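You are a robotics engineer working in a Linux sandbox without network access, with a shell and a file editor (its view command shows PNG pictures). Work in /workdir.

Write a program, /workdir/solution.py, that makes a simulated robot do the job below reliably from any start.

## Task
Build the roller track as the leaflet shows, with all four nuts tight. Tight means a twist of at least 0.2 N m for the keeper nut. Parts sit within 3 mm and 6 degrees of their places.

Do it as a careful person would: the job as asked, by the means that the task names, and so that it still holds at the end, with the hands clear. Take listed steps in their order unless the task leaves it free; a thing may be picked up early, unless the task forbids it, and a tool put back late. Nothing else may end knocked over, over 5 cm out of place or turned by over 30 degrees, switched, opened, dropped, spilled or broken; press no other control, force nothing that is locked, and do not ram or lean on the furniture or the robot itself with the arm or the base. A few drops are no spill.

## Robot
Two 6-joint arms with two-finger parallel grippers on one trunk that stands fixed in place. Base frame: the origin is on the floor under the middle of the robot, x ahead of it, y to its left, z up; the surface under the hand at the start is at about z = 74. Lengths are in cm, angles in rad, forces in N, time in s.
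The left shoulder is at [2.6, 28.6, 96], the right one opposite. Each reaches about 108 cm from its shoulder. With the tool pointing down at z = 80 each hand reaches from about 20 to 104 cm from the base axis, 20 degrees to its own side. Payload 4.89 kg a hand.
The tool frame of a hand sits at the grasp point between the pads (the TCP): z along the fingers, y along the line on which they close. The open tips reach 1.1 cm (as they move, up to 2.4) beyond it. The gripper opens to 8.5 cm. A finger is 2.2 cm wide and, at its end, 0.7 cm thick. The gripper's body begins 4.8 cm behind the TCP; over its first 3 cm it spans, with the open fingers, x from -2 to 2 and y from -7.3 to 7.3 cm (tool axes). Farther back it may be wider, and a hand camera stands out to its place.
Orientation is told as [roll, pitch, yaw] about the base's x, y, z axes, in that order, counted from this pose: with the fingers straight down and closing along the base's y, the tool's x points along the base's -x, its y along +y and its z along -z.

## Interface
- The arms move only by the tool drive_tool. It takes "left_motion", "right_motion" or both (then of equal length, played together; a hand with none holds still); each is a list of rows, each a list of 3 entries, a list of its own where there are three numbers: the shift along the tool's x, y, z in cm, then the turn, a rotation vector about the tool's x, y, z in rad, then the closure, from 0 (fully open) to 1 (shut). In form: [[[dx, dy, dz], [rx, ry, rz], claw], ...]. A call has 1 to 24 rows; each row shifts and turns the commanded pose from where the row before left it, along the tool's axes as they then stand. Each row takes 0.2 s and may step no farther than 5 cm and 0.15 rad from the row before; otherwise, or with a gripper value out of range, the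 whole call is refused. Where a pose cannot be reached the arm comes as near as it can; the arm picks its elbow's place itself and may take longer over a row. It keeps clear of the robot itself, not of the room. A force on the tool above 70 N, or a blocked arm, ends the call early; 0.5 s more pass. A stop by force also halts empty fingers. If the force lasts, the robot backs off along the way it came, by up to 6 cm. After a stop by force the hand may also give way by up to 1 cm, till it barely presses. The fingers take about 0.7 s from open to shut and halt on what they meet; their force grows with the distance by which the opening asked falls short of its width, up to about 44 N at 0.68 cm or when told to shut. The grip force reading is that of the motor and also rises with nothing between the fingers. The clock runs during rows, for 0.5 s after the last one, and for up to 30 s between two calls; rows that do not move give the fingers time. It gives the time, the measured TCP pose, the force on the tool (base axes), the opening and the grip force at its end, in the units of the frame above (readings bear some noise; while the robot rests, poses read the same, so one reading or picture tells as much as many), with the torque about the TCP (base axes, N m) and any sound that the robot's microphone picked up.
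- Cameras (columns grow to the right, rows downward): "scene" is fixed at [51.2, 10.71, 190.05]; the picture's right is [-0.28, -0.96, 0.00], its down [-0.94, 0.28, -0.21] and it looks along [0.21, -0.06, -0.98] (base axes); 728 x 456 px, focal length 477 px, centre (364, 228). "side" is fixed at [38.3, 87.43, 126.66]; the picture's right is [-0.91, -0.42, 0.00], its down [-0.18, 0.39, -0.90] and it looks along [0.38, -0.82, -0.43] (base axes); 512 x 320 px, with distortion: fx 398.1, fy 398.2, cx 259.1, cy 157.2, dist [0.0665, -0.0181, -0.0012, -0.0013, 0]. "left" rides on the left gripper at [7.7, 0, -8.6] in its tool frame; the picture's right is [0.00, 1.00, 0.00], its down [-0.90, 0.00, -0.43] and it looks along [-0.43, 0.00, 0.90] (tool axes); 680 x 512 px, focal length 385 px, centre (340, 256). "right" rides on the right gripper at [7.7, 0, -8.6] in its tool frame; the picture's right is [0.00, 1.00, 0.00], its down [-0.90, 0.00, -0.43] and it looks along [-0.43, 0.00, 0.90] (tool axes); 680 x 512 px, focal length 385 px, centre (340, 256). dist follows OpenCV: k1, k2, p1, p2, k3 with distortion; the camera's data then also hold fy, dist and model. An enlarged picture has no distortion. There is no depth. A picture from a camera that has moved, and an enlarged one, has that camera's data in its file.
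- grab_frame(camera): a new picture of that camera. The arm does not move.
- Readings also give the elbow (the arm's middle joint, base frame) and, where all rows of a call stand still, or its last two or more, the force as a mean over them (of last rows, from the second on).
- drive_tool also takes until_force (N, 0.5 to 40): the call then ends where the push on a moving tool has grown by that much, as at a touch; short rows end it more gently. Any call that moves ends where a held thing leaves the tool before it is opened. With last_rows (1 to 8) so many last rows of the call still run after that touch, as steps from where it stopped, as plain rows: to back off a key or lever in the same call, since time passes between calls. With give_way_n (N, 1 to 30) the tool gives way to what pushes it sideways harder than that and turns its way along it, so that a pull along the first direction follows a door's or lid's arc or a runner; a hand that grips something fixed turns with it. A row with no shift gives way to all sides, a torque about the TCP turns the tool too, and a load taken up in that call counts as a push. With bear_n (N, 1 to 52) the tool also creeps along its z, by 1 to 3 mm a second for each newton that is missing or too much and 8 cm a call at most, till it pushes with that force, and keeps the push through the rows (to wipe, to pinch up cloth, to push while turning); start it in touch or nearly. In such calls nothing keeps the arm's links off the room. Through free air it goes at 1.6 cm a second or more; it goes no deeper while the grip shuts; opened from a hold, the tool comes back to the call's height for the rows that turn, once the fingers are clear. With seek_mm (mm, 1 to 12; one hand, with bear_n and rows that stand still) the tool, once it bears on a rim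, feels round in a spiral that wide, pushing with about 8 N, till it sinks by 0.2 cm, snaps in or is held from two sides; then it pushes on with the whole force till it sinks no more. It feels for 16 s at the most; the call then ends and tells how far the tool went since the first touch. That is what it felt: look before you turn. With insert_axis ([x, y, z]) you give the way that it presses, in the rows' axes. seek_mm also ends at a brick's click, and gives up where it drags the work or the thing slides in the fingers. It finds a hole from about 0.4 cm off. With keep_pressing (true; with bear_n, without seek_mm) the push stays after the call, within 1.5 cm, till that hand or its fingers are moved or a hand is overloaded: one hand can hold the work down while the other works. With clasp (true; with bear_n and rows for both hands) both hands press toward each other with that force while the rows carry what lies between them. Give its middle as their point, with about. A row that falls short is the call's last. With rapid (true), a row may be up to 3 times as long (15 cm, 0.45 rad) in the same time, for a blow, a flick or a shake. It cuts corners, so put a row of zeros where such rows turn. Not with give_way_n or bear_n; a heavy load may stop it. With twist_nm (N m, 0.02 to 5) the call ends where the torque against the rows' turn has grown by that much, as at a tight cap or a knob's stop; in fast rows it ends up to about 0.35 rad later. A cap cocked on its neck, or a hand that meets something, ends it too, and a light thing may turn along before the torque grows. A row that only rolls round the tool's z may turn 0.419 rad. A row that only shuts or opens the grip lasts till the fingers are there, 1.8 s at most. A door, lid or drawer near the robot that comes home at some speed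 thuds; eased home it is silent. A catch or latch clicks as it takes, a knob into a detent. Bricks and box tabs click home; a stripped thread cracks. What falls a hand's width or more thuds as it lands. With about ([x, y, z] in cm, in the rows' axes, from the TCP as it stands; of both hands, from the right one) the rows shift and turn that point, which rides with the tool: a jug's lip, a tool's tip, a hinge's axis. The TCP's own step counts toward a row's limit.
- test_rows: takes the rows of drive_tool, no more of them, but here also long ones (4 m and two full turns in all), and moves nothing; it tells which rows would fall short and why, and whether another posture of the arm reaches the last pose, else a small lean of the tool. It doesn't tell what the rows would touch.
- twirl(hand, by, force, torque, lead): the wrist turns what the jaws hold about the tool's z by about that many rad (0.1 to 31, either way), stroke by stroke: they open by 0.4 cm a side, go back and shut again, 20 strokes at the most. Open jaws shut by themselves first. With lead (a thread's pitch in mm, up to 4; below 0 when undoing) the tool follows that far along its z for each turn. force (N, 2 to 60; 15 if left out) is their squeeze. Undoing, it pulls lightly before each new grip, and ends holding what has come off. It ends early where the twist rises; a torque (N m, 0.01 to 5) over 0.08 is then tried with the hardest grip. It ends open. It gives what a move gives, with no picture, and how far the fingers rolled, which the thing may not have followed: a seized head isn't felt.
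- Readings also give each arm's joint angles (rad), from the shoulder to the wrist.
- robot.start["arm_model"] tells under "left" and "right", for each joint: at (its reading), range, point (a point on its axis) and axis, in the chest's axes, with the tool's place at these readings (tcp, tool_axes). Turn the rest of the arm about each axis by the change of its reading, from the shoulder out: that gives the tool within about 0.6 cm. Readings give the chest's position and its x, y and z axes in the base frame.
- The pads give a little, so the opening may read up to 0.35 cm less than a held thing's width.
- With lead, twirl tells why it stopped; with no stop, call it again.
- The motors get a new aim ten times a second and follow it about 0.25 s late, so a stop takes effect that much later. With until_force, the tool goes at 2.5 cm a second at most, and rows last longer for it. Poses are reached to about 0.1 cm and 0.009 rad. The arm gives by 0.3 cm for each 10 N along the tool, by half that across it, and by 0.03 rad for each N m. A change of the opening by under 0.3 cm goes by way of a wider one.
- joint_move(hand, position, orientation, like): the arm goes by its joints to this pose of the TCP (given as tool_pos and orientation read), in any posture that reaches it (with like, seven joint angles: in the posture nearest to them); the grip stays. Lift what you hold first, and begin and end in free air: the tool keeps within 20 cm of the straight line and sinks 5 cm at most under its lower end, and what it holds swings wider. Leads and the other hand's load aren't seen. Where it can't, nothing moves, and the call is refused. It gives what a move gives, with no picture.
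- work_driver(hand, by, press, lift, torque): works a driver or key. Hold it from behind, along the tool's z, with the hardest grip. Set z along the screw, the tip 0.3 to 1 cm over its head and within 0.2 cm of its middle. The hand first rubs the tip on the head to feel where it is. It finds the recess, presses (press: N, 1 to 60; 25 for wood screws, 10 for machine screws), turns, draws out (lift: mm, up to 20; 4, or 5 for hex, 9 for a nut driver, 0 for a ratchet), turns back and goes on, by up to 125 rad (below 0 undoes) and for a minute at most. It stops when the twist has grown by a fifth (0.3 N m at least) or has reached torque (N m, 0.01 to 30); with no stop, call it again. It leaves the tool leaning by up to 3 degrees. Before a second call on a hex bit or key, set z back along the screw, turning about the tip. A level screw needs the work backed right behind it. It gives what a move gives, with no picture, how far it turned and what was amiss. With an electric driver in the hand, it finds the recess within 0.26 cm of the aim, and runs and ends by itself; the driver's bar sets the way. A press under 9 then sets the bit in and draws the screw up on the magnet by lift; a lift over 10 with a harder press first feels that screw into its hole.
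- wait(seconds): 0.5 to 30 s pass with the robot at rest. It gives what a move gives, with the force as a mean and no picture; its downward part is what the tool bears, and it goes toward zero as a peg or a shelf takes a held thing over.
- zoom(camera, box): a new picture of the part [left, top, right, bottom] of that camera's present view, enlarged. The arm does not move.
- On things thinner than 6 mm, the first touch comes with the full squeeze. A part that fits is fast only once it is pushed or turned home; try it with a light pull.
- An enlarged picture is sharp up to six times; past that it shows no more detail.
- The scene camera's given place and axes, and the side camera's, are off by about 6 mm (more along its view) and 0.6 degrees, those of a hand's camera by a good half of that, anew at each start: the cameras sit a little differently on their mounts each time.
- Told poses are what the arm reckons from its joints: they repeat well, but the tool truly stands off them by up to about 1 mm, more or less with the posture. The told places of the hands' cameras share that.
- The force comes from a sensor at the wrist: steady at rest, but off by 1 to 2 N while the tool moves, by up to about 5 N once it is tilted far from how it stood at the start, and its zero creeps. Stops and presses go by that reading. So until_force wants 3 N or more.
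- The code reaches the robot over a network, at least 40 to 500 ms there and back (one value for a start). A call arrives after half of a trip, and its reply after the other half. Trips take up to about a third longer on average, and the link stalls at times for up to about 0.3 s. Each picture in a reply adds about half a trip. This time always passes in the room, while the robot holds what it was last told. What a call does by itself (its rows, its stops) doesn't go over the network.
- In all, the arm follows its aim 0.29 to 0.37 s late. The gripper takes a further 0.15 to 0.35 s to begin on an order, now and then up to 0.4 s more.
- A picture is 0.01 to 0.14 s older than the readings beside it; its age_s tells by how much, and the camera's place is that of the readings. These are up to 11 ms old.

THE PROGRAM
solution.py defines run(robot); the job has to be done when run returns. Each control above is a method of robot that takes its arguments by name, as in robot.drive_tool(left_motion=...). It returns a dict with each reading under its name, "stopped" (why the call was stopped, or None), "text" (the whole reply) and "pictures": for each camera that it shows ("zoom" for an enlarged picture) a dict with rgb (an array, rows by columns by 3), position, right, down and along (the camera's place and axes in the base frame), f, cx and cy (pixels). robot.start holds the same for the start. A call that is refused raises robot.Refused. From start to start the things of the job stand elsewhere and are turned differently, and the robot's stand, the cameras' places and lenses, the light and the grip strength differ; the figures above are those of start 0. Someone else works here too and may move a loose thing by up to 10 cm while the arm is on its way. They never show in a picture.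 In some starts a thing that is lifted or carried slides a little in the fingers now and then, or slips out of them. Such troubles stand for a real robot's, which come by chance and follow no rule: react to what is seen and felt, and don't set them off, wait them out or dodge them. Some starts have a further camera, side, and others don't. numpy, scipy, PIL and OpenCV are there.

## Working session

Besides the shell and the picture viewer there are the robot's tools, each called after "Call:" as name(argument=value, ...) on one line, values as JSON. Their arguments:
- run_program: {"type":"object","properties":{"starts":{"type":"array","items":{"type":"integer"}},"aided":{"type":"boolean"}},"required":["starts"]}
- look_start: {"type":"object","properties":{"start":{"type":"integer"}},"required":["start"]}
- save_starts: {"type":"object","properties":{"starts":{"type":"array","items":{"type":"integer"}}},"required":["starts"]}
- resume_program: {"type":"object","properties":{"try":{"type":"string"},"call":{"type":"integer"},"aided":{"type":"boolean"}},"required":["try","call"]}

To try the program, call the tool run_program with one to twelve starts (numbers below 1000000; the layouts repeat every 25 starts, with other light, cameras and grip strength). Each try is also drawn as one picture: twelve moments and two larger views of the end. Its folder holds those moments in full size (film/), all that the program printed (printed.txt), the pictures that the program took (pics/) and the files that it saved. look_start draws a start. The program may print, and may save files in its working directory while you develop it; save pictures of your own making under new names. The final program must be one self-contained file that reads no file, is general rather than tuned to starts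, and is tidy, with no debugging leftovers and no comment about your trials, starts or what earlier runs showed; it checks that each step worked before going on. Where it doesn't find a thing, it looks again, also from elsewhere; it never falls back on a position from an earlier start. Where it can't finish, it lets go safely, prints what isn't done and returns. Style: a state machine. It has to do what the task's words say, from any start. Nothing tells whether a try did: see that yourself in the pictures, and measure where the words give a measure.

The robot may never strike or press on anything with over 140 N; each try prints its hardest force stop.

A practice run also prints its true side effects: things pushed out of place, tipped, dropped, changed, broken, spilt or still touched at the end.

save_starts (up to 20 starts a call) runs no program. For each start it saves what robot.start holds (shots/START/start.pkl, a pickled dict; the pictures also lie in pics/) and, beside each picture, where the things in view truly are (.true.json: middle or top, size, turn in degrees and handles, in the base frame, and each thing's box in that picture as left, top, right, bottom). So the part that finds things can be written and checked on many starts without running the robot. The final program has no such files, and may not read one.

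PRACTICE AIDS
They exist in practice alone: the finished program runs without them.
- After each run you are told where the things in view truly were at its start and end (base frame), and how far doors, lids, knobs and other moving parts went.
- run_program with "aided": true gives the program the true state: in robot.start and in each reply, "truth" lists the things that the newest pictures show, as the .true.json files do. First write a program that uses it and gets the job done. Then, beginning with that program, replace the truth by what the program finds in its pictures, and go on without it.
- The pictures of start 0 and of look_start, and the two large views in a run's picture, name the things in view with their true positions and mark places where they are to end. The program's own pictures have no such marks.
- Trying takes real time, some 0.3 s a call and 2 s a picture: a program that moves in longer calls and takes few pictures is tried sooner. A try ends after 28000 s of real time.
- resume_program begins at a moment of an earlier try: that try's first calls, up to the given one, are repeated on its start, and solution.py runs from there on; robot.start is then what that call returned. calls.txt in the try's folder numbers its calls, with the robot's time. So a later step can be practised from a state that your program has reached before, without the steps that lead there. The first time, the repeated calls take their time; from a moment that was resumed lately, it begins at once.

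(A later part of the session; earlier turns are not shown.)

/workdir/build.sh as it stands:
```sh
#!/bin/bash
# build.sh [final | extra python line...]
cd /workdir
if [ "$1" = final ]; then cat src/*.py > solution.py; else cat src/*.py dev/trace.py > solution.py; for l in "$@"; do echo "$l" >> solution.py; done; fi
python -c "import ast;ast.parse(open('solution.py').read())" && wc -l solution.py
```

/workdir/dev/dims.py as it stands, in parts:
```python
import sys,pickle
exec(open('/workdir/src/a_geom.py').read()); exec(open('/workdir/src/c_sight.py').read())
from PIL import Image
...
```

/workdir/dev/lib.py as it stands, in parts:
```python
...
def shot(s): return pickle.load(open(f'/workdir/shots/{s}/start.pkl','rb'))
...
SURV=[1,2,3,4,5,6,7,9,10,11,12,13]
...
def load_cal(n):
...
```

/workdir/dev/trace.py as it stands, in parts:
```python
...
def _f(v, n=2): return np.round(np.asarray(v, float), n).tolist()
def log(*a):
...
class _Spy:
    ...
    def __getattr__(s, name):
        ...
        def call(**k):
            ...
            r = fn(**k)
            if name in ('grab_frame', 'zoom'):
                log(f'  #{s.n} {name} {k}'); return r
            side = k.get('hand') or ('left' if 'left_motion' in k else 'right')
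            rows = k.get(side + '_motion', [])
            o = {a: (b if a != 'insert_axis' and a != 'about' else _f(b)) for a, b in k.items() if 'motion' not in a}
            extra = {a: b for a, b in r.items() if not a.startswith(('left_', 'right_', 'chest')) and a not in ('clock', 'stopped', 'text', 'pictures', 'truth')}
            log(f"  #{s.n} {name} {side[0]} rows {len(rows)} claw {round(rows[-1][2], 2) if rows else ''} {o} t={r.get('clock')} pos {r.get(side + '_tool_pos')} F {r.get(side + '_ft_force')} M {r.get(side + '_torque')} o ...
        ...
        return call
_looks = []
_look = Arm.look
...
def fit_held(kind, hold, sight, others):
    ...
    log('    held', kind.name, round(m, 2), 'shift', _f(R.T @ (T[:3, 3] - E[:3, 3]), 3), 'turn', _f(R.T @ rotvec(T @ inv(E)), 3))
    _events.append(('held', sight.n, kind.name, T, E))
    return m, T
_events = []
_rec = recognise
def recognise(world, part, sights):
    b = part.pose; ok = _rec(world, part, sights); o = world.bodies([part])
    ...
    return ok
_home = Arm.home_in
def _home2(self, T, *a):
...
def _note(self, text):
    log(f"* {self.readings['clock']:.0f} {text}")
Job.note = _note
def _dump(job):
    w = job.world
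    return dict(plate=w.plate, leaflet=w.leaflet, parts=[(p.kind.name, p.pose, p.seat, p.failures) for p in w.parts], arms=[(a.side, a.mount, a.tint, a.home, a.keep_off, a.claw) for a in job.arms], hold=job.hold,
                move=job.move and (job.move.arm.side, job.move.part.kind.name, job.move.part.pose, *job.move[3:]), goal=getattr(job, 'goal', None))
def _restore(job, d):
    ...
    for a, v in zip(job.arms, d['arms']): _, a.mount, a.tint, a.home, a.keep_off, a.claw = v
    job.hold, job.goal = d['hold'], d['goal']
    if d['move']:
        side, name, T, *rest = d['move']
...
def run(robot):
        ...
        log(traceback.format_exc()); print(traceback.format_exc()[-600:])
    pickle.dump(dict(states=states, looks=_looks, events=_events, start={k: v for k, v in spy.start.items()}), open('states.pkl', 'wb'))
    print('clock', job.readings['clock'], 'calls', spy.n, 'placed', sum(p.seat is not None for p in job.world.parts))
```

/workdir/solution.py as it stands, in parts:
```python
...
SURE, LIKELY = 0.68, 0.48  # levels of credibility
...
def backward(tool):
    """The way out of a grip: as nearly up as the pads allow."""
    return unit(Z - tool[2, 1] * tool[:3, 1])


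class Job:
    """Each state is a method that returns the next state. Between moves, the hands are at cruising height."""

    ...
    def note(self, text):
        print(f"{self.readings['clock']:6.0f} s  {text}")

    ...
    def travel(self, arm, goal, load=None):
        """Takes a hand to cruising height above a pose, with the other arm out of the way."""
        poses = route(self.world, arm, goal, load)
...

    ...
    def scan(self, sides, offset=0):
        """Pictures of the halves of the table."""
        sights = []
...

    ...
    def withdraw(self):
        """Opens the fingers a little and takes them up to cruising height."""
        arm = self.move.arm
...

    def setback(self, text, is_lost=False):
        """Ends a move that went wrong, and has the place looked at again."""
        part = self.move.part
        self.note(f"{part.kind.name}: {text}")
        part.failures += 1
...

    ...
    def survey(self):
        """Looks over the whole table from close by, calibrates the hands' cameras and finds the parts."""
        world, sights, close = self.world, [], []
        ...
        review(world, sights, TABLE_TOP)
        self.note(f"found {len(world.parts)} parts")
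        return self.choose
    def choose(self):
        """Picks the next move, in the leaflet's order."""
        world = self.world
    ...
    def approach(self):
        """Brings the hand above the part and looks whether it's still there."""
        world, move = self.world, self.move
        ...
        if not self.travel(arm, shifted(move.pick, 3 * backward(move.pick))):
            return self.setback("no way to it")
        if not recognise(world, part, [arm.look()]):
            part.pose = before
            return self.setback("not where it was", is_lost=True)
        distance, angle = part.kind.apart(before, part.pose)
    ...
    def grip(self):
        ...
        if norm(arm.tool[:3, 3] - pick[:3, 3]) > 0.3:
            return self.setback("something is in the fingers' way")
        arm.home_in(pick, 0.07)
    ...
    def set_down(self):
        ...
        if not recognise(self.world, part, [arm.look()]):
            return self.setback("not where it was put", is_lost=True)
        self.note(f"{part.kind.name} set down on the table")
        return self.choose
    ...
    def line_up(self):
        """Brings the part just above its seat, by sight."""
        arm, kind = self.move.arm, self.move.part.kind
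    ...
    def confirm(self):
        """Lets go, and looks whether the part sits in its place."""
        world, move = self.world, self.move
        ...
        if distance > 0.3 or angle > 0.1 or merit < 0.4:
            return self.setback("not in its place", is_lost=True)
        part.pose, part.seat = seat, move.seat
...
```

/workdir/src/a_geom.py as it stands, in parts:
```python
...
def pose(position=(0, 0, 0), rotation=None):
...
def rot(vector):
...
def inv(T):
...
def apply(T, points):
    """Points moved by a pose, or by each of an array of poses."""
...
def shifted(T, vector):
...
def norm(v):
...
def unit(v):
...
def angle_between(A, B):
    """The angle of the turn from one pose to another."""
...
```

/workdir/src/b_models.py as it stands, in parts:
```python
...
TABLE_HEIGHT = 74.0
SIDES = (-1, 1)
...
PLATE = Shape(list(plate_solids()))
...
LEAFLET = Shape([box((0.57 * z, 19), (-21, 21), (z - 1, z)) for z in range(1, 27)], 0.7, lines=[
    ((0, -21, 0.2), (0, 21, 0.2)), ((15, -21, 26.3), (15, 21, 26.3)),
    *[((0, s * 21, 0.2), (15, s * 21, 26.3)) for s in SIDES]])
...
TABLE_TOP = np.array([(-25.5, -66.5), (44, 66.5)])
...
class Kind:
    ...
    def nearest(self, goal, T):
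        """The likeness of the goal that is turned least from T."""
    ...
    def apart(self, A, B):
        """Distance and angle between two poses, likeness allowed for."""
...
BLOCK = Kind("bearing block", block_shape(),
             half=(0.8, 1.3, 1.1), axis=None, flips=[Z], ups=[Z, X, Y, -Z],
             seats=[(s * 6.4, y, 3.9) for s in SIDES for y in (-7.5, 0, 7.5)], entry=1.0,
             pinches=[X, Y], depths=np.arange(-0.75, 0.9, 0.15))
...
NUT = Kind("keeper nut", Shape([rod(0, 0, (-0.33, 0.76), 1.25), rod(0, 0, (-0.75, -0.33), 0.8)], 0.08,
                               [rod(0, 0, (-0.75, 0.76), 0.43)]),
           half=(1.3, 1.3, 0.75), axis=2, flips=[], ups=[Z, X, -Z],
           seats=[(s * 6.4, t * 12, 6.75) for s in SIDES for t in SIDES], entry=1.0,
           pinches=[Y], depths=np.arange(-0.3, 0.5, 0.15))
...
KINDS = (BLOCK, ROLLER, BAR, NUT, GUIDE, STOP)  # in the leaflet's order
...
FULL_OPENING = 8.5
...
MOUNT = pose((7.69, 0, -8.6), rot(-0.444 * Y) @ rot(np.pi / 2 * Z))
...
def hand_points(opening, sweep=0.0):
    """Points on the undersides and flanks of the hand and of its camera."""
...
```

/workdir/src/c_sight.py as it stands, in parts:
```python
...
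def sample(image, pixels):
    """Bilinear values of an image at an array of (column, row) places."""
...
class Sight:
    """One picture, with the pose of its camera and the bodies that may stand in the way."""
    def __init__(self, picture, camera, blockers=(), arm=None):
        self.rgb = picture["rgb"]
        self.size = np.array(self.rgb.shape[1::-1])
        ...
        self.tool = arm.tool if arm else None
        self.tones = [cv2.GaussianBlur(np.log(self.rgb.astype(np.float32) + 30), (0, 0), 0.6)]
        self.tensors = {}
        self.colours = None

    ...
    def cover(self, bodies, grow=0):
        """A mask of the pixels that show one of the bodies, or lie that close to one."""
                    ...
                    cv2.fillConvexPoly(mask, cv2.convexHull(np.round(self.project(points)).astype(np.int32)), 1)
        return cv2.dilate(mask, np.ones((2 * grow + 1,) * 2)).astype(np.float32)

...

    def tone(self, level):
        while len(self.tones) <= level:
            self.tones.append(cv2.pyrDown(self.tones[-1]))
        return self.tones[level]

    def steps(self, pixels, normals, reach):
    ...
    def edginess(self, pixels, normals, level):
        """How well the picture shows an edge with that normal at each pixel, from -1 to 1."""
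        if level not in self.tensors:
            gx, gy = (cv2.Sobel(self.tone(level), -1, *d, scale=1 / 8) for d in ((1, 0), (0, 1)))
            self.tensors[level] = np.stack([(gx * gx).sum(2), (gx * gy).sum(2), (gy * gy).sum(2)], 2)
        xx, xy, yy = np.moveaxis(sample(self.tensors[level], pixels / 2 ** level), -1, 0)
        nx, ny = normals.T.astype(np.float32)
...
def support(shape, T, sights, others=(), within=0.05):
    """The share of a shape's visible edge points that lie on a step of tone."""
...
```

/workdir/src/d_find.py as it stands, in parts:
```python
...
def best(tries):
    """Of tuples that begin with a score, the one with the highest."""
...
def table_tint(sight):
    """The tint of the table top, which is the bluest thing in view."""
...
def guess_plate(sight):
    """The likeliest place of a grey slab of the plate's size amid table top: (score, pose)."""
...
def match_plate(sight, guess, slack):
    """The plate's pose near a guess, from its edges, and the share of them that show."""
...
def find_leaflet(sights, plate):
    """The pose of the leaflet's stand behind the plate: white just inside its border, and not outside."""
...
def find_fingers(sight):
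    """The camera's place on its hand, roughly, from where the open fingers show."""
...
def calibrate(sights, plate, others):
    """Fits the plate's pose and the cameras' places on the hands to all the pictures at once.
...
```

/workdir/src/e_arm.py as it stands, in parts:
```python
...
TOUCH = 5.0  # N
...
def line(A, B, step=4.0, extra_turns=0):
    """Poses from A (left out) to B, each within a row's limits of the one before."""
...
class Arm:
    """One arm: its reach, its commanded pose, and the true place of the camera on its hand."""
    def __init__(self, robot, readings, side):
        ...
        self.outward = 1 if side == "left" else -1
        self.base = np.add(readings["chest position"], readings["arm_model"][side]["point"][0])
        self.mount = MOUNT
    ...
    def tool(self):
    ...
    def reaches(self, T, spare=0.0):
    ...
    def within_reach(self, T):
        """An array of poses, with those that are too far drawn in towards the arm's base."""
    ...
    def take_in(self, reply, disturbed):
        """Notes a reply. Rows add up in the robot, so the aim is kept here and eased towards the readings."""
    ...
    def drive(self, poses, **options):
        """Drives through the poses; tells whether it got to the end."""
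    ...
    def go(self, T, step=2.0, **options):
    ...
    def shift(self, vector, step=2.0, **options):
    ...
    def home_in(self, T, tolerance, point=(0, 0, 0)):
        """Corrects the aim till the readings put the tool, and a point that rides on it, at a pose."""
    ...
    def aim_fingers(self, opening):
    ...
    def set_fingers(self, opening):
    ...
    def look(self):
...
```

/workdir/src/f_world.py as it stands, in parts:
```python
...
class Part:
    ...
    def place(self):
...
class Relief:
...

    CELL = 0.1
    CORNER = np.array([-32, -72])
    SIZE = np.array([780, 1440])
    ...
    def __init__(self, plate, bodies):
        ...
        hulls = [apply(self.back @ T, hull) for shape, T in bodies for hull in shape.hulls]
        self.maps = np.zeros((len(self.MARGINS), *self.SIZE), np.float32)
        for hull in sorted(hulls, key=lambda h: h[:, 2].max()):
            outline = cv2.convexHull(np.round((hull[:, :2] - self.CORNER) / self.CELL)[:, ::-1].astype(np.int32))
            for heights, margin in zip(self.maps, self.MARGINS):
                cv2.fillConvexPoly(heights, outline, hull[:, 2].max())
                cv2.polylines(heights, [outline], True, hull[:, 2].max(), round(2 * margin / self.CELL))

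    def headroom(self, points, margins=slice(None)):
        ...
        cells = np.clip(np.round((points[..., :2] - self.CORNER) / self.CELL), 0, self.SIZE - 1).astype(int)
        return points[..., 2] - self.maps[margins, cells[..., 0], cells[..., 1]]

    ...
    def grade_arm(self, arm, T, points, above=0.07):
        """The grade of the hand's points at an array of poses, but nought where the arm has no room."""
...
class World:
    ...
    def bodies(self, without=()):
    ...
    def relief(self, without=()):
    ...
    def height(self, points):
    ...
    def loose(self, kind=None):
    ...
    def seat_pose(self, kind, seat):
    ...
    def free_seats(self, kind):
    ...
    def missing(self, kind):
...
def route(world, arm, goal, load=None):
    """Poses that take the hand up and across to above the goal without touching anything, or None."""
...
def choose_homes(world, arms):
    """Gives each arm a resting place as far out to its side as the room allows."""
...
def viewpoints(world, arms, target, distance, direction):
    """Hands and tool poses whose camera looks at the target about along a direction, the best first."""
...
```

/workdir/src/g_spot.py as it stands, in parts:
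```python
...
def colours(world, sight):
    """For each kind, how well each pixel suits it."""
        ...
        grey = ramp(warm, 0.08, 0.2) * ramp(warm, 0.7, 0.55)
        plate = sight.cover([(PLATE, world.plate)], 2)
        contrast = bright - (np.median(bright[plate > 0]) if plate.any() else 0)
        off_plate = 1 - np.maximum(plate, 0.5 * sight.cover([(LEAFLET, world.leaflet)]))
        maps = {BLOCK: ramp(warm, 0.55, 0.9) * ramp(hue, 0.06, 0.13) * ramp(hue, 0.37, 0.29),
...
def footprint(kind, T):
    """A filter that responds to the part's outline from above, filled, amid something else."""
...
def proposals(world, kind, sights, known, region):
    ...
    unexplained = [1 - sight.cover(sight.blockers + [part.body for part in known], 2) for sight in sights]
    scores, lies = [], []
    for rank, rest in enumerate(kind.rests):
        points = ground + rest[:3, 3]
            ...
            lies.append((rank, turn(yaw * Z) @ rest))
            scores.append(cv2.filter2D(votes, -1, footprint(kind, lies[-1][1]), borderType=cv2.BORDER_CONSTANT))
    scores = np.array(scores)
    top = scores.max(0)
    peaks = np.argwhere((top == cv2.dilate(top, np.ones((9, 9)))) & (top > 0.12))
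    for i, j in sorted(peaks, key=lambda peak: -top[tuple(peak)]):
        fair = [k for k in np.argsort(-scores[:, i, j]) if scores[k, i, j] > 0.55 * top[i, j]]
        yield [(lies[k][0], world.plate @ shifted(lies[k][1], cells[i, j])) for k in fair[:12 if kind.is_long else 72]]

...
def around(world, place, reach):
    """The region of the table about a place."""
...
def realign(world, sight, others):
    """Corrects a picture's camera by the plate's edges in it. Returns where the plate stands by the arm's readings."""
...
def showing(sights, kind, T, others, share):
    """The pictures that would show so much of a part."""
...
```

```bash
cd /workdir && cat > src/i_job.py <<'EOF'


# ----------------------------------------------------------------------------------------------
# The job, as a state machine.
# ----------------------------------------------------------------------------------------------

PITCH, TIGHT = 1.25, 0.4  # the studs' pitch in mm, and the torque for the nuts in N m
MOST_MOVES, MOST_SEARCHES, MOST_TRIES = 70, 4, 3


def backward(tool):
    """The way out of a grip: as nearly up as the pads allow."""
    return unit(Z - tool[2, 1] * tool[:3, 1])


def told_sight(picture):
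    """A picture with the camera's pose as the robot tells it."""
    return Sight(picture, pose(picture["position"], np.transpose([picture[k] for k in ("right", "down", "along")])))


class Job:
    """Each state is a method that returns the next state. Between moves, the hands are at cruising height."""

    def __init__(self, robot):
        self.robot, self.readings = robot, dict(robot.start)
        self.arms = [Arm(robot, self.readings, side) for side in ("right", "left")]
        self.world = World()
        self.overviews = [robot.start["pictures"]["scene"]]  # pictures to look for the plate in
        self.overview = None  # the one that shows it best
        self.move = None
        self.hold = None  # the tool's pose in the frame of the part that is being moved
        self.target = None  # the pose that this part is to get
        self.goal = None  # the tool's pose that gives it that
        self.hint = None  # where to look first for something that has gone astray
        self.inspected = 0  # how many kinds of parts have been checked as a whole
        self.moves = self.searches = self.tries = 0

    def run(self):
        state = self.locate
        while state:
            try:
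                state = state()
            except self.robot.Refused as refusal:
                self.note(f"a call was refused: {refusal}")
                state = None if state == self.finish else self.finish

    # Helpers

    def note(self, text):
        print(f"{self.readings['clock']:6.0f} s  {text}")

    def park(self, arm):
        if norm(arm.tool[:3, 3] - arm.home[:3, 3]) > 3:
            arm.drive(route(self.world, arm, arm.home) or [arm.aim])

    def travel(self, arm, goal, load=None):
        """Takes a hand to cruising height above a pose, with the other arm out of the way."""
        poses = route(self.world, arm, goal, load)
        if poses is None:
            return False
        for other in self.arms:
            if other is not arm:
                self.park(other)
        return arm.drive(poses)

    def busy_first(self):
        return sorted(self.arms, key=lambda arm: arm is not self.move.arm)

    def view(self, arms, target, distance, direction):
        """A list with a picture of a point in the plate's frame, or an empty one if no hand gets there."""
        world = self.world
        for arm, T in viewpoints(world, arms, apply(world.plate, target), distance, world.plate[:3, :3] @ direction)[:6]:
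            arm.aim_fingers(FULL_OPENING)
            if self.travel(arm, T):
                return [arm.look()]
        return []

    def scan(self, sides, offset=0):
        """Pictures of the halves of the table."""
        sights = []
        for side in sides:
            for x, y in ((-12, 24), (-12, 47), (11, 47), (11, 24), (15, 0), (-15, 0))[:6 if side < 0 else 4]:
                sights += self.view(self.arms[::-side], (x + offset, side * y - offset, 0), 31, (0.1 * offset, 0, -1))
        return sights

    def is_holding(self):
        """Whether the part is in the fingers; after a stop they first get time to close on nothing."""
        arm = self.move.arm
        if self.readings["stopped"] and arm.claw == 1:
            arm.set_fingers(0)
        return arm.claw == 1 and -0.6 < arm.opening - self.move.width < 0.25

    def height_left(self):
        return self.move.arm.tool[2, 3] - self.goal[2, 3]

    def watch(self):
        """Looks how the part sits in the fingers, and sets the goal by that; tells whether it could be made out."""
        world, move = self.world, self.move
        part, sight = move.part, move.arm.look()
        merit, T = fit_held(part.kind, self.hold, sight, world.bodies())
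        if merit > LIKELY:
            self.hold = inv(T) @ sight.tool
        part.pose, target = sight.tool @ inv(self.hold), self.target
        if move.seat is not None:
            plate = realign(world, sight, [other.body for other in (part, *world.parts)])
            target = part.kind.nearest(plate @ part.kind.seats[move.seat], target)
        self.goal = target @ self.hold
        return merit > LIKELY

    def can_seat(self):
        """Whether the hold, as it now is, will do to bring the part into its seat."""
        arm, kind = self.move.arm, self.move.part.kind
        poses = shifted(np.array([self.goal] * 2), np.outer((0.25, kind.entry), Z))
        room = self.world.relief().grade_arm(arm, poses, hand_points(self.move.width))
        off_axis = norm(inv(self.hold)[:2, 3])
        is_askew = kind is NUT and (tilt_of(self.goal) > NUT_TILT + 0.03 or off_axis > 0.25)
        return room.min() > 0 and arm.reaches(poses, -0.1).all() and not is_askew

    def withdraw(self):
        """Opens the fingers a little and takes them up to cruising height."""
        arm = self.move.arm
        if arm.claw == 1:
            arm.set_fingers(max(self.move.width, arm.opening) + 2 * RELEASE_SWEEP)
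        arm.go(arm.within_reach(shifted(arm.aim, 2.5 * backward(arm.aim))[None])[0], 1.0)
        self.travel(arm, arm.aim)

    def setback(self, text, is_lost=False):
        """Ends a move that went wrong, and has the place looked at again."""
        part = self.move.part
        self.note(f"{part.kind.name}: {text}")
        part.failures += 1
        self.hint = part.place
        if is_lost and part in self.world.parts:
            self.world.parts.remove(part)
        self.withdraw()
        return self.search

    def slipped(self):
        self.move.part.pose = self.move.arm.tool @ inv(self.hold)
        return self.setback("it slipped out of the fingers", is_lost=True)

    # States: finding things

    def locate(self):
        """Finds the plate and the leaflet roughly."""
        world, sights = self.world, [told_sight(picture) for picture in self.overviews]
        plate, shown, self.overview = max([(*match_plate(sight, guess_plate(sight)[1], 2.5), sight) for sight in sights],
                                          key=lambda entry: entry[1])
        self.note(f"plate {shown:.2f}")
        if shown < 0.3:
            return self.step_aside
        world.plate = pose((*plate[:2, 3], TABLE_HEIGHT), plate[:3, :3])
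        self.overview.camera = world.plate @ inv(plate) @ self.overview.camera
        world.leaflet = find_leaflet([self.overview], world.plate)
        choose_homes(world, self.arms)
        return self.survey

    def step_aside(self):
        """Draws the hands back from over the table, and takes new pictures with every camera."""
        self.world.plate = None
        self.searches += 1
        if self.searches > MOST_SEARCHES:
            return self.finish
        for arm in self.arms:
            out = (arm.tool[:3, 3] - arm.base) * (1, 1, 0)
            arm.go(pose(arm.base + unit(out) * max(norm(out) - 10, 36) + 16 * Z, arm.aim[:3, :3]), 4.0)
        self.overviews = [self.robot.grab_frame(camera=name)["pictures"][name] for name in self.robot.start["pictures"]]
        return self.locate

    def survey(self):
        """Looks over the whole table from close by, calibrates the hands' cameras and finds the parts."""
        world, sights, close = self.world, [], []
        for arm in self.arms:
            sights += self.scan([arm.outward])
            for angle in (-1.3, 0.3, 1.9):
                close += self.view([arm], (0, 4 * arm.outward, 2), 26, rot(-arm.outward * angle * Z) @ (0.4, 0, -1))
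        sights += close
        for arm in self.arms:
            own = [sight for sight in sights if sight.arm is arm] or [arm.look()]
            arm.tint = np.median([table_tint(sight) for sight in own], 0)
            arm.mount = pose(np.median([find_fingers(sight)[:3, 3] for sight in own[:4]], 0), MOUNT[:3, :3])
            for sight in own:
                sight.camera = sight.tool @ arm.mount
        if not close:
            return self.step_aside
        rough = best([match_plate(sight, world.plate, 3.0)[::-1] for sight in close])[1]
        plate = calibrate(sights, rough, [(LEAFLET, world.leaflet)])
        self.note(f"plate {support(PLATE, plate, close):.2f}")
        if support(PLATE, plate, close) < 0.3:
            return self.step_aside
        self.overview.camera = plate @ inv(world.plate) @ self.overview.camera
        world.plate = plate
        world.leaflet = find_leaflet([self.overview, *sights], plate)
        review(world, sights, TABLE_TOP)
        self.note(f"found {len(world.parts)} parts")
        return self.choose

    def search(self):
        """Looks about the place of a mishap, and if that doesn't help, over the whole table from new angles."""
        world, hint, self.hint = self.world, self.hint, None
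        if hint is not None:
            target = apply(inv(world.plate), hint) * (1, 1, 0)
            sights = [sight for side in SIDES for sight in self.view(self.busy_first(), target, 30, (0.1, 0.35 * side, -1))]
            review(world, sights, around(world, hint, 25))
        if hint is None or world.missing(self.move.part.kind):
            review(world, self.scan(SIDES, 3 * (-1) ** self.searches * ((self.searches + 1) // 2)), TABLE_TOP)
        return self.choose

    def choose(self):
        """Picks the next move, in the leaflet's order."""
        world = self.world
        complete = len(list(itertools.takewhile(lambda kind: not world.free_seats(kind), KINDS)))
        self.inspected = min(self.inspected, complete)
        self.moves += 1
        if self.inspected == len(KINDS) or self.moves > MOST_MOVES:
            return self.finish
        if self.inspected < complete:
            return self.inspect
        move = plan(world, self.arms, KINDS[complete]) if world.loose(KINDS[complete]) else None
        if move is None:
            self.searches += 1
            return self.search if self.searches <= MOST_SEARCHES else self.finish
        self.move, self.tries = move, 0
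        self.hold = inv(move.part.pose) @ move.pick
        self.target = move.goal @ inv(self.hold)
        return self.approach

    # States: moving a part

    def approach(self):
        """Brings the hand above the part and looks whether it's still there."""
        world, move = self.world, self.move
        arm, part, before = move.arm, move.part, move.part.pose
        arm.aim_fingers(move.width + 2 * (PICK_SWEEP + (0, 0, 0.2, 0.6)[move.room]))
        if not self.travel(arm, shifted(move.pick, 3 * backward(move.pick))):
            return self.setback("no way to it")
        if not recognise(world, part, [arm.look()]):
            part.pose = before
            return self.setback("not where it was", is_lost=True)
        distance, angle = part.kind.apart(before, part.pose)
        part.pose = part.kind.nearest(part.pose, before)
        return self.grip if distance < 0.3 and angle < 0.1 else self.choose

    def grip(self):
        """Lowers the fingers round the part and shuts them."""
        arm, part = self.move.arm, self.move.part
        pick = part.pose @ self.hold
        above = arm.within_reach(shifted(pick, 3 * backward(pick))[None])[0]
        arm.drive([*line(arm.aim, above), *line(above, pick, 1.0)], until_force=TOUCH)
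        if norm(arm.tool[:3, 3] - pick[:3, 3]) > 0.3:
            return self.setback("something is in the fingers' way")
        arm.home_in(pick, 0.07)
        self.hold = inv(part.pose) @ arm.tool
        arm.set_fingers(0)
        if not self.is_holding():
            return self.setback("the fingers missed it")
        self.hold[:3, 3] -= (self.hold[:3, 3] @ self.hold[:3, 1]) * self.hold[:3, 1]
        self.world.parts.remove(part)
        return self.carry if part.stud is None else self.tighten

    def carry(self):
        move = self.move
        load = apply(inv(self.hold), move.part.kind.shape.corners[::3])
        arrived = self.travel(move.arm, self.target @ self.hold, load)
        if not self.is_holding():
            return self.slipped()
        if not arrived:
            return self.put_aside
        return self.set_down if move.seat is None else self.line_up

    def put_aside(self):
        """Gives up the part's target for a spot on the table, from where it can be taken afresh."""
        move = self.move
        part = move.part
        self.note(f"{part.kind.name}: to be taken afresh")
        part.pose = move.arm.tool @ inv(self.hold)
        part.failures += 1
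        self.tries += 1
        goal = Planner(self.world, self.arms, part.kind).parking(move, self.hold)
        if goal is None or self.tries > MOST_TRIES + 2:
            self.lower()
            return self.setback("put down where the hand was", is_lost=True)
        self.move, self.target = move._replace(seat=None), goal @ inv(self.hold)
        return self.carry

    def lower(self):
        """Lowers what the hand holds till something takes its weight."""
        arm = self.move.arm
        arm.shift(-self.world.height(arm.aim[:3, 3]) * Z, 1.0, until_force=TOUCH)

    def set_down(self):
        """Puts the part on the table."""
        arm, part = self.move.arm, self.move.part
        self.watch()
        arm.drive([*line(arm.aim, shifted(self.goal, 3 * Z)), *line(shifted(self.goal, 3 * Z), shifted(self.goal, -0.8 * Z), 0.5)],
                  until_force=TOUCH)
        if not self.is_holding():
            return self.slipped()
        part.pose = arm.tool @ inv(self.hold)
        self.withdraw()
        self.world.parts.append(part)
        if not recognise(self.world, part, [arm.look()]):
            return self.setback("not where it was put", is_lost=True)
        self.note(f"{part.kind.name} set down on the table")
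        return self.choose

    def line_up(self):
        """Brings the part just above its seat, by sight."""
        arm, kind = self.move.arm, self.move.part.kind
        for _ in range(5):
            if not self.is_holding():
                return self.slipped()
            if not (self.watch() and self.can_seat()):
                return self.put_aside
            above = shifted(self.goal, (kind.entry + HOVER) * Z)
            if norm(above[:3, 3] - arm.tool[:3, 3]) < 0.35 and angle_between(above, arm.tool) < 0.03:
                arm.home_in(above, 0.045, apply(inv(self.hold), kind.half * Y))
                return self.insert
            arm.go(above, 1.0, until_force=TOUCH)
        return self.put_aside

    def insert(self):
        """Slides the part home, or a nut onto its stud; where it lands on a rim, it feels for the hole."""
        arm, kind = self.move.arm, self.move.part.kind
        arm.shift(-(self.height_left() + 0.25) * Z, 0.3 if kind is NUT else 0.5, until_force=TOUCH)
        self.note(f"touch at {self.height_left():.2f}")
        if kind is not NUT and self.height_left() > 0.2 and self.is_holding():
            arm.drive([arm.aim] * 2, bear_n=10, seek_mm=4, insert_axis=(-arm.aim[2, :3]).tolist())
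            self.note(f"seek to {self.height_left():.2f}")
        if not self.is_holding():
            return self.slipped()
        if kind is NUT and abs(self.height_left() - NUT_START) < 0.25:
            return self.tighten
        if kind is not NUT and self.height_left() < 0.35:
            return self.confirm
        arm.shift((kind.entry + HOVER - self.height_left()) * Z, 1.0)
        self.tries += 1
        return self.line_up if self.tries < MOST_TRIES else self.put_aside

    def tighten(self):
        """Runs a nut down its stud till the torque is reached."""
        arm, part = self.move.arm, self.move.part
        for _ in range(6):
            arm.take_in(self.robot.twirl(hand=arm.side, by=25, torque=TIGHT, lead=PITCH), True)
            if self.readings["stopped"]:
                break
        arm.aim_fingers(arm.opening)
        if "torque asked for" not in (self.readings["stopped"] or ""):
            part.pose = self.target
            return self.setback("it didn't get tight", is_lost=True)
        return self.confirm

    def confirm(self):
        """Lets go, and looks whether the part sits in its place."""
        world, move = self.world, self.move
        part = move.part
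        self.withdraw()
        sight = move.arm.look()
        part.pose = world.seat_pose(part.kind, move.seat)
        realign(world, sight, [other.body for other in (part, *world.parts)])
        if not is_seated(world, part.kind, move.seat, [sight]):
            return self.setback("not in its place", is_lost=True)
        part.seat, part.stud = move.seat, None
        world.parts.append(part)
        self.note(f"{part.kind.name} in place")
        self.searches = 0
        return self.choose

    # States: checking and ending

    def inspect(self):
        """Checks all that has been built so far and can still be seen."""
        world = self.world
        sights = [sight for side in SIDES for sight in self.view(self.busy_first(), (0, 8 * side, 4), 24, (0.2, 0, -1))]
        for sight in sights:
            realign(world, sight, [part.body for part in world.parts])
        for part in [part for part in world.parts if part.seat is not None]:
            views = showing(sights, part.kind, part.pose, world.bodies([part]), 0.6)
            if views and not is_seated(world, part.kind, part.seat, views, [part]):
                self.note(f"{part.kind.name}: no longer in its place")
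                world.parts.remove(part)
                self.move, self.hint = self.move._replace(part=part), part.place
                return self.search
        self.inspected += 1
        return self.choose

    def finish(self):
        """Lets go of anything still held, clears the hands away and tells what is left undone."""
        if self.world.plate is None:
            print("Not done: the base plate wasn't found, so nothing was built.")
            return None
        for kind in KINDS:
            if self.world.free_seats(kind):
                print(f"Not done: {len(self.world.free_seats(kind))} of the {kind.name}s not in place.")
        if self.move and self.is_holding():
            self.lower()
            self.withdraw()
        for arm in self.arms:
            self.park(arm)
        return None


def run(robot):
    Job(robot).run()
EOF
python - <<'EOF'
s=open('/workdir/src/i_job.py').read()
s=s.replace("MOST_MOVES, MOST_SEARCHES, MOST_TRIES = 70, 4, 3","NUT_START = 0.74  # how far above its seat a nut meets the thread\nMOST_MOVES, MOST_SEARCHES, MOST_TRIES = 80, 4, 3")
open('/workdir/src/i_job.py','w').write(s)
s=open('/workdir/dev/trace.py').read()
s=s.replace("""            if name in ('grab_frame', 'zoom'):
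                log(f'  #{s.n} {name} {k}'); return r""","""            if name in ('grab_frame', 'zoom'):
                _truths[s.n] = r.get('truth')
                log(f'  #{s.n} {name} {k}'); return r""")
s=s.replace("if not a.startswith(('left_', 'right_', 'chest'))","if not a.startswith(('left', 'right', 'chest'))")
s=s.replace("_looks = []","_looks = []; _truths = {}")
s=s.replace("looks=_looks,","looks=_looks, truths=_truths,")
s=s.replace("""    _events.append(('held', sight.n, kind.name, T, E))""","""    _events.append(('held', sight.n, kind.name, T, E))
    tr = _truths.get(sight.n) or []
    tr = tr.get('things', []) if isinstance(tr, dict) else tr
    tr = [t for t in tr if t['name'] == kind.name and norm(np.array(t['centre']) - T[:3, 3]) < 3]
    if tr: log('    truth-fit', _f(R.T @ (np.array(tr[0]['centre']) - T[:3, 3])), 'truth-expected', _f(R.T @ (np.array(tr[0]['centre']) - E[:3, 3])), 'tilt', tr[0]['tilt'])""")
s=s.replace("""_home = Arm.home_in""","""_exs = examine_seat
def examine_seat(world, kind, seat, sights, without=()):
    m, T = _exs(world, kind, seat, sights, without)
    log('    seat', kind.name, seat, round(m, 2), _f(apply(inv(world.seat_pose(kind, seat)), T[:3, 3])))
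    return m, T
_home = Arm.home_in""")
s=s.replace("(p.kind.name, p.pose, p.seat, p.failures) for p in w.parts], arms","(p.kind.name, p.pose, p.seat, p.failures) for p in w.parts], studs=[p.stud for p in w.parts], target=job.target, counts=(job.inspected, job.hint, job.tries), arms")
s=s.replace("    job.hold, job.goal = d['hold'], d['goal']\n","    job.hold, job.goal, job.target = d['hold'], d['goal'], d['target']; job.inspected, job.hint, job.tries = d['counts']\n    for p, v in zip(w.parts, d['studs']): p.stud = v\n")
s=s.replace("""    log(f"* {self.readings['clock']:.0f} {text}")""","""    log(f"* {self.readings['clock']:.0f} {text}")
    if ':' in text: _issues.append(f"{self.readings['clock']:.0f} {text}")
_issues = []""")
s=s.replace("    print('clock',","    print('; '.join(_issues)[:500])\n    print('clock',")
open('/workdir/dev/trace.py','w').write(s)
EOF
cat > dev/t12.py <<'EOF'
from rl import *
class R: pass
out=[]
for n in range(20):
    r=R(); r.start=shot(n)
    row=[]
    for c,p in r.start['pictures'].items():
        s=told_sight(p); T,m=match_plate(s,guess_plate(s)[1],2.5); row.append(f'{c[:2]} {m:.2f} {T[0,3]:.0f},{T[1,3]:.0f}')
    print(n,' | '.join(row))
for n in SURV[:6]:
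    st,w,sights,truth=load_cal(n); print(round(support(PLATE,w.plate,sights[-3:]),2),round(support(PLATE,shifted(w.plate,(1,1.5,0)),sights[-3:]),2),end=' | ')
EOF
./build.sh; cd dev; timeout 500 python t12.py
```

```text
1951 solution.py
0 sc 0.65 84,0 | ri 0.14 110,-70 | le 0.17 112,57 | si 0.61 84,2
1 sc 0.69 87,-4 | ri 0.70 84,-5 | le 0.59 85,-5 | si 0.64 85,-4
2 sc 0.63 83,0 | ri 0.15 102,-70 | le 0.47 85,0 | si 0.65 84,-0
3 sc 0.65 86,-0 | ri 0.69 85,-0 | le 0.65 84,-1 | si 0.64 85,1
4 sc 0.65 67,-53 | ri 0.69 67,-53 | le 0.19 79,-38 | si 0.60 67,-53
5 sc 0.64 87,1 | ri 0.13 108,-58 | le 0.58 85,0 | si 0.62 85,1
6 sc 0.65 85,-5 | ri 0.10 109,-77 | le 0.12 112,59 | si 0.65 85,-5
7 sc 0.71 86,-1 | ri 0.15 108,-64 | le 0.19 104,65 | si 0.63 85,0
8 sc 0.53 85,-20 | ri 0.16 96,-77 | le 0.62 85,-20 | si 0.67 85,-20
9 sc 0.65 85,1 | ri 0.68 85,0 | le 0.64 85,0 | si 0.63 85,0
10 sc 0.62 85,-5 | ri 0.72 85,-5 | le 0.64 86,-5 | si 0.62 85,-4
11 sc 0.65 85,0 | ri 0.14 108,-65 | le 0.66 85,0 | si 0.64 85,1
12 sc 0.67 87,-2 | ri 0.19 107,-71 | le 0.57 85,0 | si 0.54 84,-0
13 sc 0.67 62,-56 | ri 0.24 55,-64 | le 0.21 89,-34 | si 0.33 64,-121
14 sc 0.70 84,-10 | ri 0.61 85,-10 | le 0.63 85,-10 | si 0.66 85,-11
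15 sc 0.67 84,0 | ri 0.15 110,-65 | le 0.58 85,0 | si 0.58 86,1
16 sc 0.67 85,-0 | ri 0.18 104,-64 | le 0.11 110,65 | si 0.32 136,-53
17 sc 0.62 85,-10 | ri 0.15 108,-73 | le 0.58 85,-10 | si 0.55 84,-10
18 sc 0.62 84,0 | ri 0.59 85,0 | le 0.65 85,0 | si 0.63 85,1
19 sc 0.64 85,-10 | ri 0.16 111,-67 | le 0.35 86,-9 | si 0.47 84,-10
0.86 0.18 | 0.8 0.17 | 0.83 0.19 | 0.62 0.26 | 0.78 0.2 | 0.79 0.16 | 
```

```bash
cd /workdir && python - <<'EOF'
s=open('/workdir/src/i_job.py').read()
s=s.replace('''        self.note(f"plate {shown:.2f}")
        if shown < 0.3:''','''        if shown < PLATE_FOUND:''')
s=s.replace('''        self.note(f"plate {support(PLATE, plate, close):.2f}")
        if support(PLATE, plate, close) < 0.3:''','''        if support(PLATE, plate, close) < PLATE_FOUND:''')
s=s.replace("NUT_START = 0.74 ","PLATE_FOUND = 0.42  # the share of the plate's edges that has to show\nNUT_START = 0.74 ")
open('/workdir/src/i_job.py','w').write(s)
EOF
./build.sh
```

```text
1950 solution.py
```

Call:
run_program(starts=[25,27,28,29,33,36,37,38,39,42,43,44], aided=true)

```text
start 25: the simulator could not run this start; take another

start 27: the simulator could not run this start; take another

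start 28: the simulator could not run this start; take another

start 29: the simulator could not run this start; take another

start 33: the simulator could not run this start; take another

start 36: the simulator could not run this start; take another

start 37: the simulator could not run this start; take another

start 38: the simulator could not run this start; take another

start 39: the simulator could not run this start; take another

start 42: the simulator could not run this start; take another

start 43: the simulator could not run this start; take another

start 44: the simulator could not run this start; take another
```

```bash
cd /workdir; ls -la runs | tail -15; free -m; df -h /workdir /tmp | cat; ps aux --sort=-%mem | head -5 | cut -c1-160
```

```text
drwxr-xr-x  4 agent agent 4096 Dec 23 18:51 006_start9
drwxr-xr-x  4 agent agent 4096 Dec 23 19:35 007_start0
drwxr-xr-x  4 agent agent 4096 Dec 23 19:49 007_start1
drwxr-xr-x  4 agent agent 4096 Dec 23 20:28 008_start25
drwxr-xr-x  4 agent agent 4096 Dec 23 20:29 008_start27
drwxr-xr-x  4 agent agent 4096 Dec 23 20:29 008_start28
drwxr-xr-x  4 agent agent 4096 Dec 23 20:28 008_start29
drwxr-xr-x  4 agent agent 4096 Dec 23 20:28 008_start33
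drwxr-xr-x  4 agent agent 4096 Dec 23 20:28 008_start36
drwxr-xr-x  4 agent agent 4096 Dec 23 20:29 008_start37
drwxr-xr-x  4 agent agent 4096 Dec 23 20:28 008_start38
drwxr-xr-x  4 agent agent 4096 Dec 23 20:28 008_start39
drwxr-xr-x  4 agent agent 4096 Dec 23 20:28 008_start42
drwxr-xr-x  4 agent agent 4096 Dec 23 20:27 008_start43
drwxr-xr-x  4 agent agent 4096 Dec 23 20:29 008_start44
               total        used        free      shared  buff/cache   available
Mem:            3984         327        3716          13         130        3657
Swap:              0           0           0
Filesystem      Size  Used Avail Use% Mounted on
/dev/vda        252G  2.3G   79G   3% /
/dev/vda        252G  2.3G   79G   3% /
USER       PID %CPU %MEM    VSZ   RSS TTY      STAT START   TIME COMMAND
root         1  0.4  0.3  68044 13492 ?        S<Ll 17:57   0:42 /process_api --firecracker-init --addr 0.0.0.0:2024 --max-ws-buffer-size 32768 --block-local-co
agent     9582  0.0  0.1   7112  4244 ?        R    20:40   0:00 ps aux --sort=-%mem
agent     9584  0.0  0.0   7696  3368 ?        S    20:40   0:00 cut -c1-160
```

```bash
cd /workdir && for d in runs/008_*; do echo $d $(ls $d | tr '\n' ' ') $(wc -l < $d/trace.txt) $(tail -1 $d/trace.txt | cut -c1-90) $(stat -c %y $d/trace.txt | cut -c12-19); done; dmesg 2>/dev/null | tail -5 | cut -c1-200
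```

```text
runs/008_start25 pics printed.txt solution.py trace.txt 49 seat bearing block 5 0.13 [0.01, -0.04, -0.05] 20:30:51
runs/008_start27 pics printed.txt solution.py trace.txt 40 seat length stop 0 0.07 [0.0, 0.02, -0.05] 20:40:11
runs/008_start28 pics printed.txt solution.py trace.txt 39 seat keeper bar 1 0.05 [0.04, 0.0, 1.91] 20:40:11
runs/008_start29 pics printed.txt solution.py trace.txt 50 seat bearing block 5 0.12 [0.02, 0.02, -0.05] 20:31:31
runs/008_start33 pics printed.txt solution.py trace.txt 48 seat bearing block 5 0.14 [-0.03, -0.0, -0.06] 20:40:28
runs/008_start36 pics printed.txt solution.py trace.txt 43 seat track roller 2 0.09 [-0.03, 0.03, -0.04] 20:39:49
runs/008_start37 pics printed.txt solution.py trace.txt 43 seat track roller 2 0.09 [0.01, -0.03, 0.01] 20:40:27
runs/008_start38 pics printed.txt solution.py trace.txt 41 seat length stop 0 0.1 [-0.01, 0.02, -0.02] 20:31:47
runs/008_start39 pics printed.txt solution.py trace.txt 49 seat bearing block 5 0.11 [-0.01, -0.0, -0.02] 20:31:39
runs/008_start42 pics printed.txt solution.py trace.txt 43 seat track roller 2 0.17 [0.04, -0.05, 0.0] 20:31:59
runs/008_start43 pics printed.txt solution.py trace.txt 55 seat keeper nut 3 0.15 [0.01, -0.02, 0.01] 20:31:43
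runs/008_start44 pics printed.txt solution.py trace.txt 39 seat length stop 0 0.07 [-0.01, -0.01, 0.0] 20:40:11
```

```bash
cd /workdir && cat > dev/t13.py <<'EOF'
import resource
def mb(t): print(t,resource.getrusage(resource.RUSAGE_SELF).ru_maxrss//1000,'MB',round(time.process_time(),1),'s',flush=True)
from rl import *
mb('import')
class R: pass
r=R(); r.start=shot(3); j=Job(r); j.locate(); mb('locate')
st,w,sights,truth=load_cal(3); mb('load')
for s in sights[:4]: find_fingers(s)
mb('fingers')
for s in sights[-6:]: match_plate(s,w.plate,3.0)
mb('match')
calibrate(sights,w.plate,[(LEAFLET,w.leaflet)]); mb('calibrate')
find_leaflet([j.overview,*sights],w.plate); mb('leaflet')
review(w,sights,TABLE_TOP); mb('review'); print(len(w.parts))
del sights
plan(w,j.arms,BLOCK); mb('plan')
EOF
cd dev; OPENBLAS_NUM_THREADS=1 timeout 300 python t13.py
```

```text
import 88 MB 1.3 s
locate 134 MB 2.6 s
load 207 MB 3.0 s
fingers 210 MB 4.0 s
match 210 MB 4.9 s
calibrate 251 MB 6.4 s
leaflet 264 MB 13.3 s
review 443 MB 59.1 s
18
plan 443 MB 61.4 s
```

```bash
cd /workdir && python - <<'EOF'
s=open('src/c_sight.py').read()
s=s.replace('''        self.tones = [cv2.GaussianBlur(np.log(self.rgb.astype(np.float32) + 30), (0, 0), 0.6)]
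        self.tensors = {}
''','')
s=s.replace('''    def tone(self, level):
        while len(self.tones) <= level:
            self.tones.append(cv2.pyrDown(self.tones[-1]))
        return self.tones[level]
''','''    @functools.lru_cache(9)
    def tone(self, level):
        """The picture's logarithm, halved in size so many times."""
        if level:
            return cv2.pyrDown(self.tone(level - 1))
        return cv2.GaussianBlur(cv2.LUT(self.rgb, np.log(np.arange(30, 286, dtype=np.float32))), (0, 0), 0.6)

    @functools.lru_cache(4)
    def tensor(self, level):
        """The products xx, xy and yy of the tone's slopes, summed over the colours."""
        gx, gy = (cv2.Sobel(self.tone(level), -1, *d, scale=1 / 8) for d in ((1, 0), (0, 1)))
        return cv2.merge([cv2.transform(a * b, np.ones((1, 3))) for a, b in ((gx, gx), (gx, gy), (gy, gy))])
''')
s=s.replace('''        if level not in self.tensors:
            gx, gy = (cv2.Sobel(self.tone(level), -1, *d, scale=1 / 8) for d in ((1, 0), (0, 1)))
            self.tensors[level] = np.stack([(gx * gx).sum(2), (gx * gy).sum(2), (gy * gy).sum(2)], 2)
        xx, xy, yy = np.moveaxis(sample(self.tensors[level], pixels / 2 ** level), -1, 0)''','''        xx, xy, yy = np.moveaxis(sample(self.tensor(level), pixels / 2 ** level), -1, 0)''')
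s=s.replace('self.rgb = picture["rgb"]','self.rgb = np.ascontiguousarray(picture["rgb"], np.uint8)')
s=s.replace("return cv2.dilate(mask, np.ones((2 * grow + 1,) * 2)).astype(np.float32)","return cv2.dilate(mask, np.ones((2 * grow + 1,) * 2))")
open('src/c_sight.py','w').write(s)

s=open('src/g_spot.py').read()
s=s.replace("plate = sight.cover([(PLATE, world.plate)], 2)","plate = np.float32(sight.cover([(PLATE, world.plate)], 2))")
s=s.replace("0.5 * sight.cover([(LEAFLET, world.leaflet)]))","np.float32(0.5) * sight.cover([(LEAFLET, world.leaflet)]))")
s=s.replace('''            scores.append(cv2.filter2D(votes, -1, footprint(kind, lies[-1][1]), borderType=cv2.BORDER_CONSTANT))
    scores = np.array(scores)
    top = scores.max(0)
    peaks = np.argwhere((top == cv2.dilate(top, np.ones((9, 9)))) & (top > 0.12))
    for i, j in sorted(peaks, key=lambda peak: -top[tuple(peak)]):
        fair = [k for k in np.argsort(-scores[:, i, j]) if scores[k, i, j] > 0.55 * top[i, j]]
''','''            score = cv2.filter2D(votes, -1, footprint(kind, lies[-1][1]), borderType=cv2.BORDER_CONSTANT)
            scores.append(score.astype(np.float16))
            top = np.maximum(top, score)
    peaks = np.argwhere((top == cv2.dilate(top, np.ones((9, 9)))) & (top > 0.12))
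    for i, j in sorted(peaks, key=lambda peak: -top[tuple(peak)]):
        here = np.array([score[i, j] for score in scores])
        fair = [k for k in np.argsort(-here) if here[k] > 0.55 * top[i, j]]
''')
s=s.replace("    scores, lies = [], []\n","    scores, lies, top = [], [], np.float32(0)\n")
open('src/g_spot.py','w').write(s)

s=open('src/f_world.py').read()
s=s.replace("    CELL = 0.1\n","    CELL, STEP = 0.1, 0.01\n")
s=s.replace("*self.SIZE), np.float32)","*self.SIZE), np.int16)")
s=s.replace('''            for heights, margin in zip(self.maps, self.MARGINS):
                cv2.fillConvexPoly(heights, outline, hull[:, 2].max())
                cv2.polylines(heights, [outline], True, hull[:, 2].max(), round(2 * margin / self.CELL))''','''            top = round(hull[:, 2].max() / self.STEP)
            for heights, margin in zip(self.maps, self.MARGINS):
                cv2.fillConvexPoly(heights, outline, top)
                cv2.polylines(heights, [outline], True, top, round(2 * margin / self.CELL))''')
s=s.replace("return points[..., 2] - self.maps[margins, cells[..., 0], cells[..., 1]]","return points[..., 2] - self.STEP * self.maps[margins, cells[..., 0], cells[..., 1]]")
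open('src/f_world.py','w').write(s)
EOF
cd dev; sed -i 's/^review(w,sights,TABLE_TOP); /import cProfile,pstats; pr=cProfile.Profile(); pr.enable(); review(w,sights,TABLE_TOP); pr.disable(); pstats.Stats(pr).sort_stats("cumtime").print_stats(22); /' t13.py; OPENBLAS_NUM_THREADS=1 timeout 300 python t13.py | cut -c1-130 | grep -v "^$"
```

```text
import 88 MB 1.2 s
locate 124 MB 2.6 s
load 138 MB 2.8 s
fingers 167 MB 4.0 s
match 167 MB 4.9 s
calibrate 205 MB 6.7 s
leaflet 208 MB 14.2 s
         6178770 function calls (6178749 primitive calls) in 44.357 seconds
   Ordered by: cumulative time
   List reduced from 273 to 22 due to restriction <22>
   ncalls  tottime  percall  cumtime  percall filename:lineno(function)
        1    0.000    0.000   44.357   44.357 /workdir/src/g_spot.py:204(review)
        6    0.002    0.000   38.522    6.420 /workdir/src/g_spot.py:124(spot)
       32    0.011    0.000   28.149    0.880 /workdir/src/g_spot.py:105(examine)
     3808    0.352    0.000   22.085    0.006 /workdir/src/c_sight.py:75(outline)
     5214    0.691    0.000   21.695    0.004 /workdir/src/c_sight.py:56(sees)
    54658    7.168    0.000   19.240    0.000 /workdir/src/a_geom.py:156(hides)
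      194    0.067    0.000   16.568    0.085 /workdir/src/c_sight.py:157(fit)
   415817   14.135    0.000   14.135    0.000 {method 'reduce' of 'numpy.ufunc' objects}
      158    0.011    0.000   13.375    0.085 /workdir/src/g_spot.py:78(refit)
       67    0.835    0.012   10.316    0.154 /workdir/src/g_spot.py:43(proposals)
      810    0.360    0.000    8.209    0.010 /workdir/src/c_sight.py:191(lock_on)
      194    0.017    0.000    6.987    0.036 /workdir/src/g_spot.py:91(credibility)
        6    0.000    0.000    5.835    0.972 /workdir/src/g_spot.py:188(adopt)
    58962    0.062    0.000    5.544    0.000 {method 'max' of 'numpy.ndarray' objects}
       18    0.001    0.000    5.454    0.303 /workdir/src/g_spot.py:157(examine_seat)
    60783    0.054    0.000    5.218    0.000 {method 'min' of 'numpy.ndarray' objects}
      194    0.016    0.000    3.943    0.020 /workdir/src/c_sight.py:179(support)
     2395    0.709    0.000    3.073    0.001 /workdir/src/c_sight.py:102(steps)
      278    2.708    0.010    2.708    0.010 {filter2D}
   101454    2.574    0.000    2.574    0.000 {method 'astype' of 'numpy.ndarray' objects}
review 281 MB 58.6 s
18
plan 281 MB 60.0 s
```

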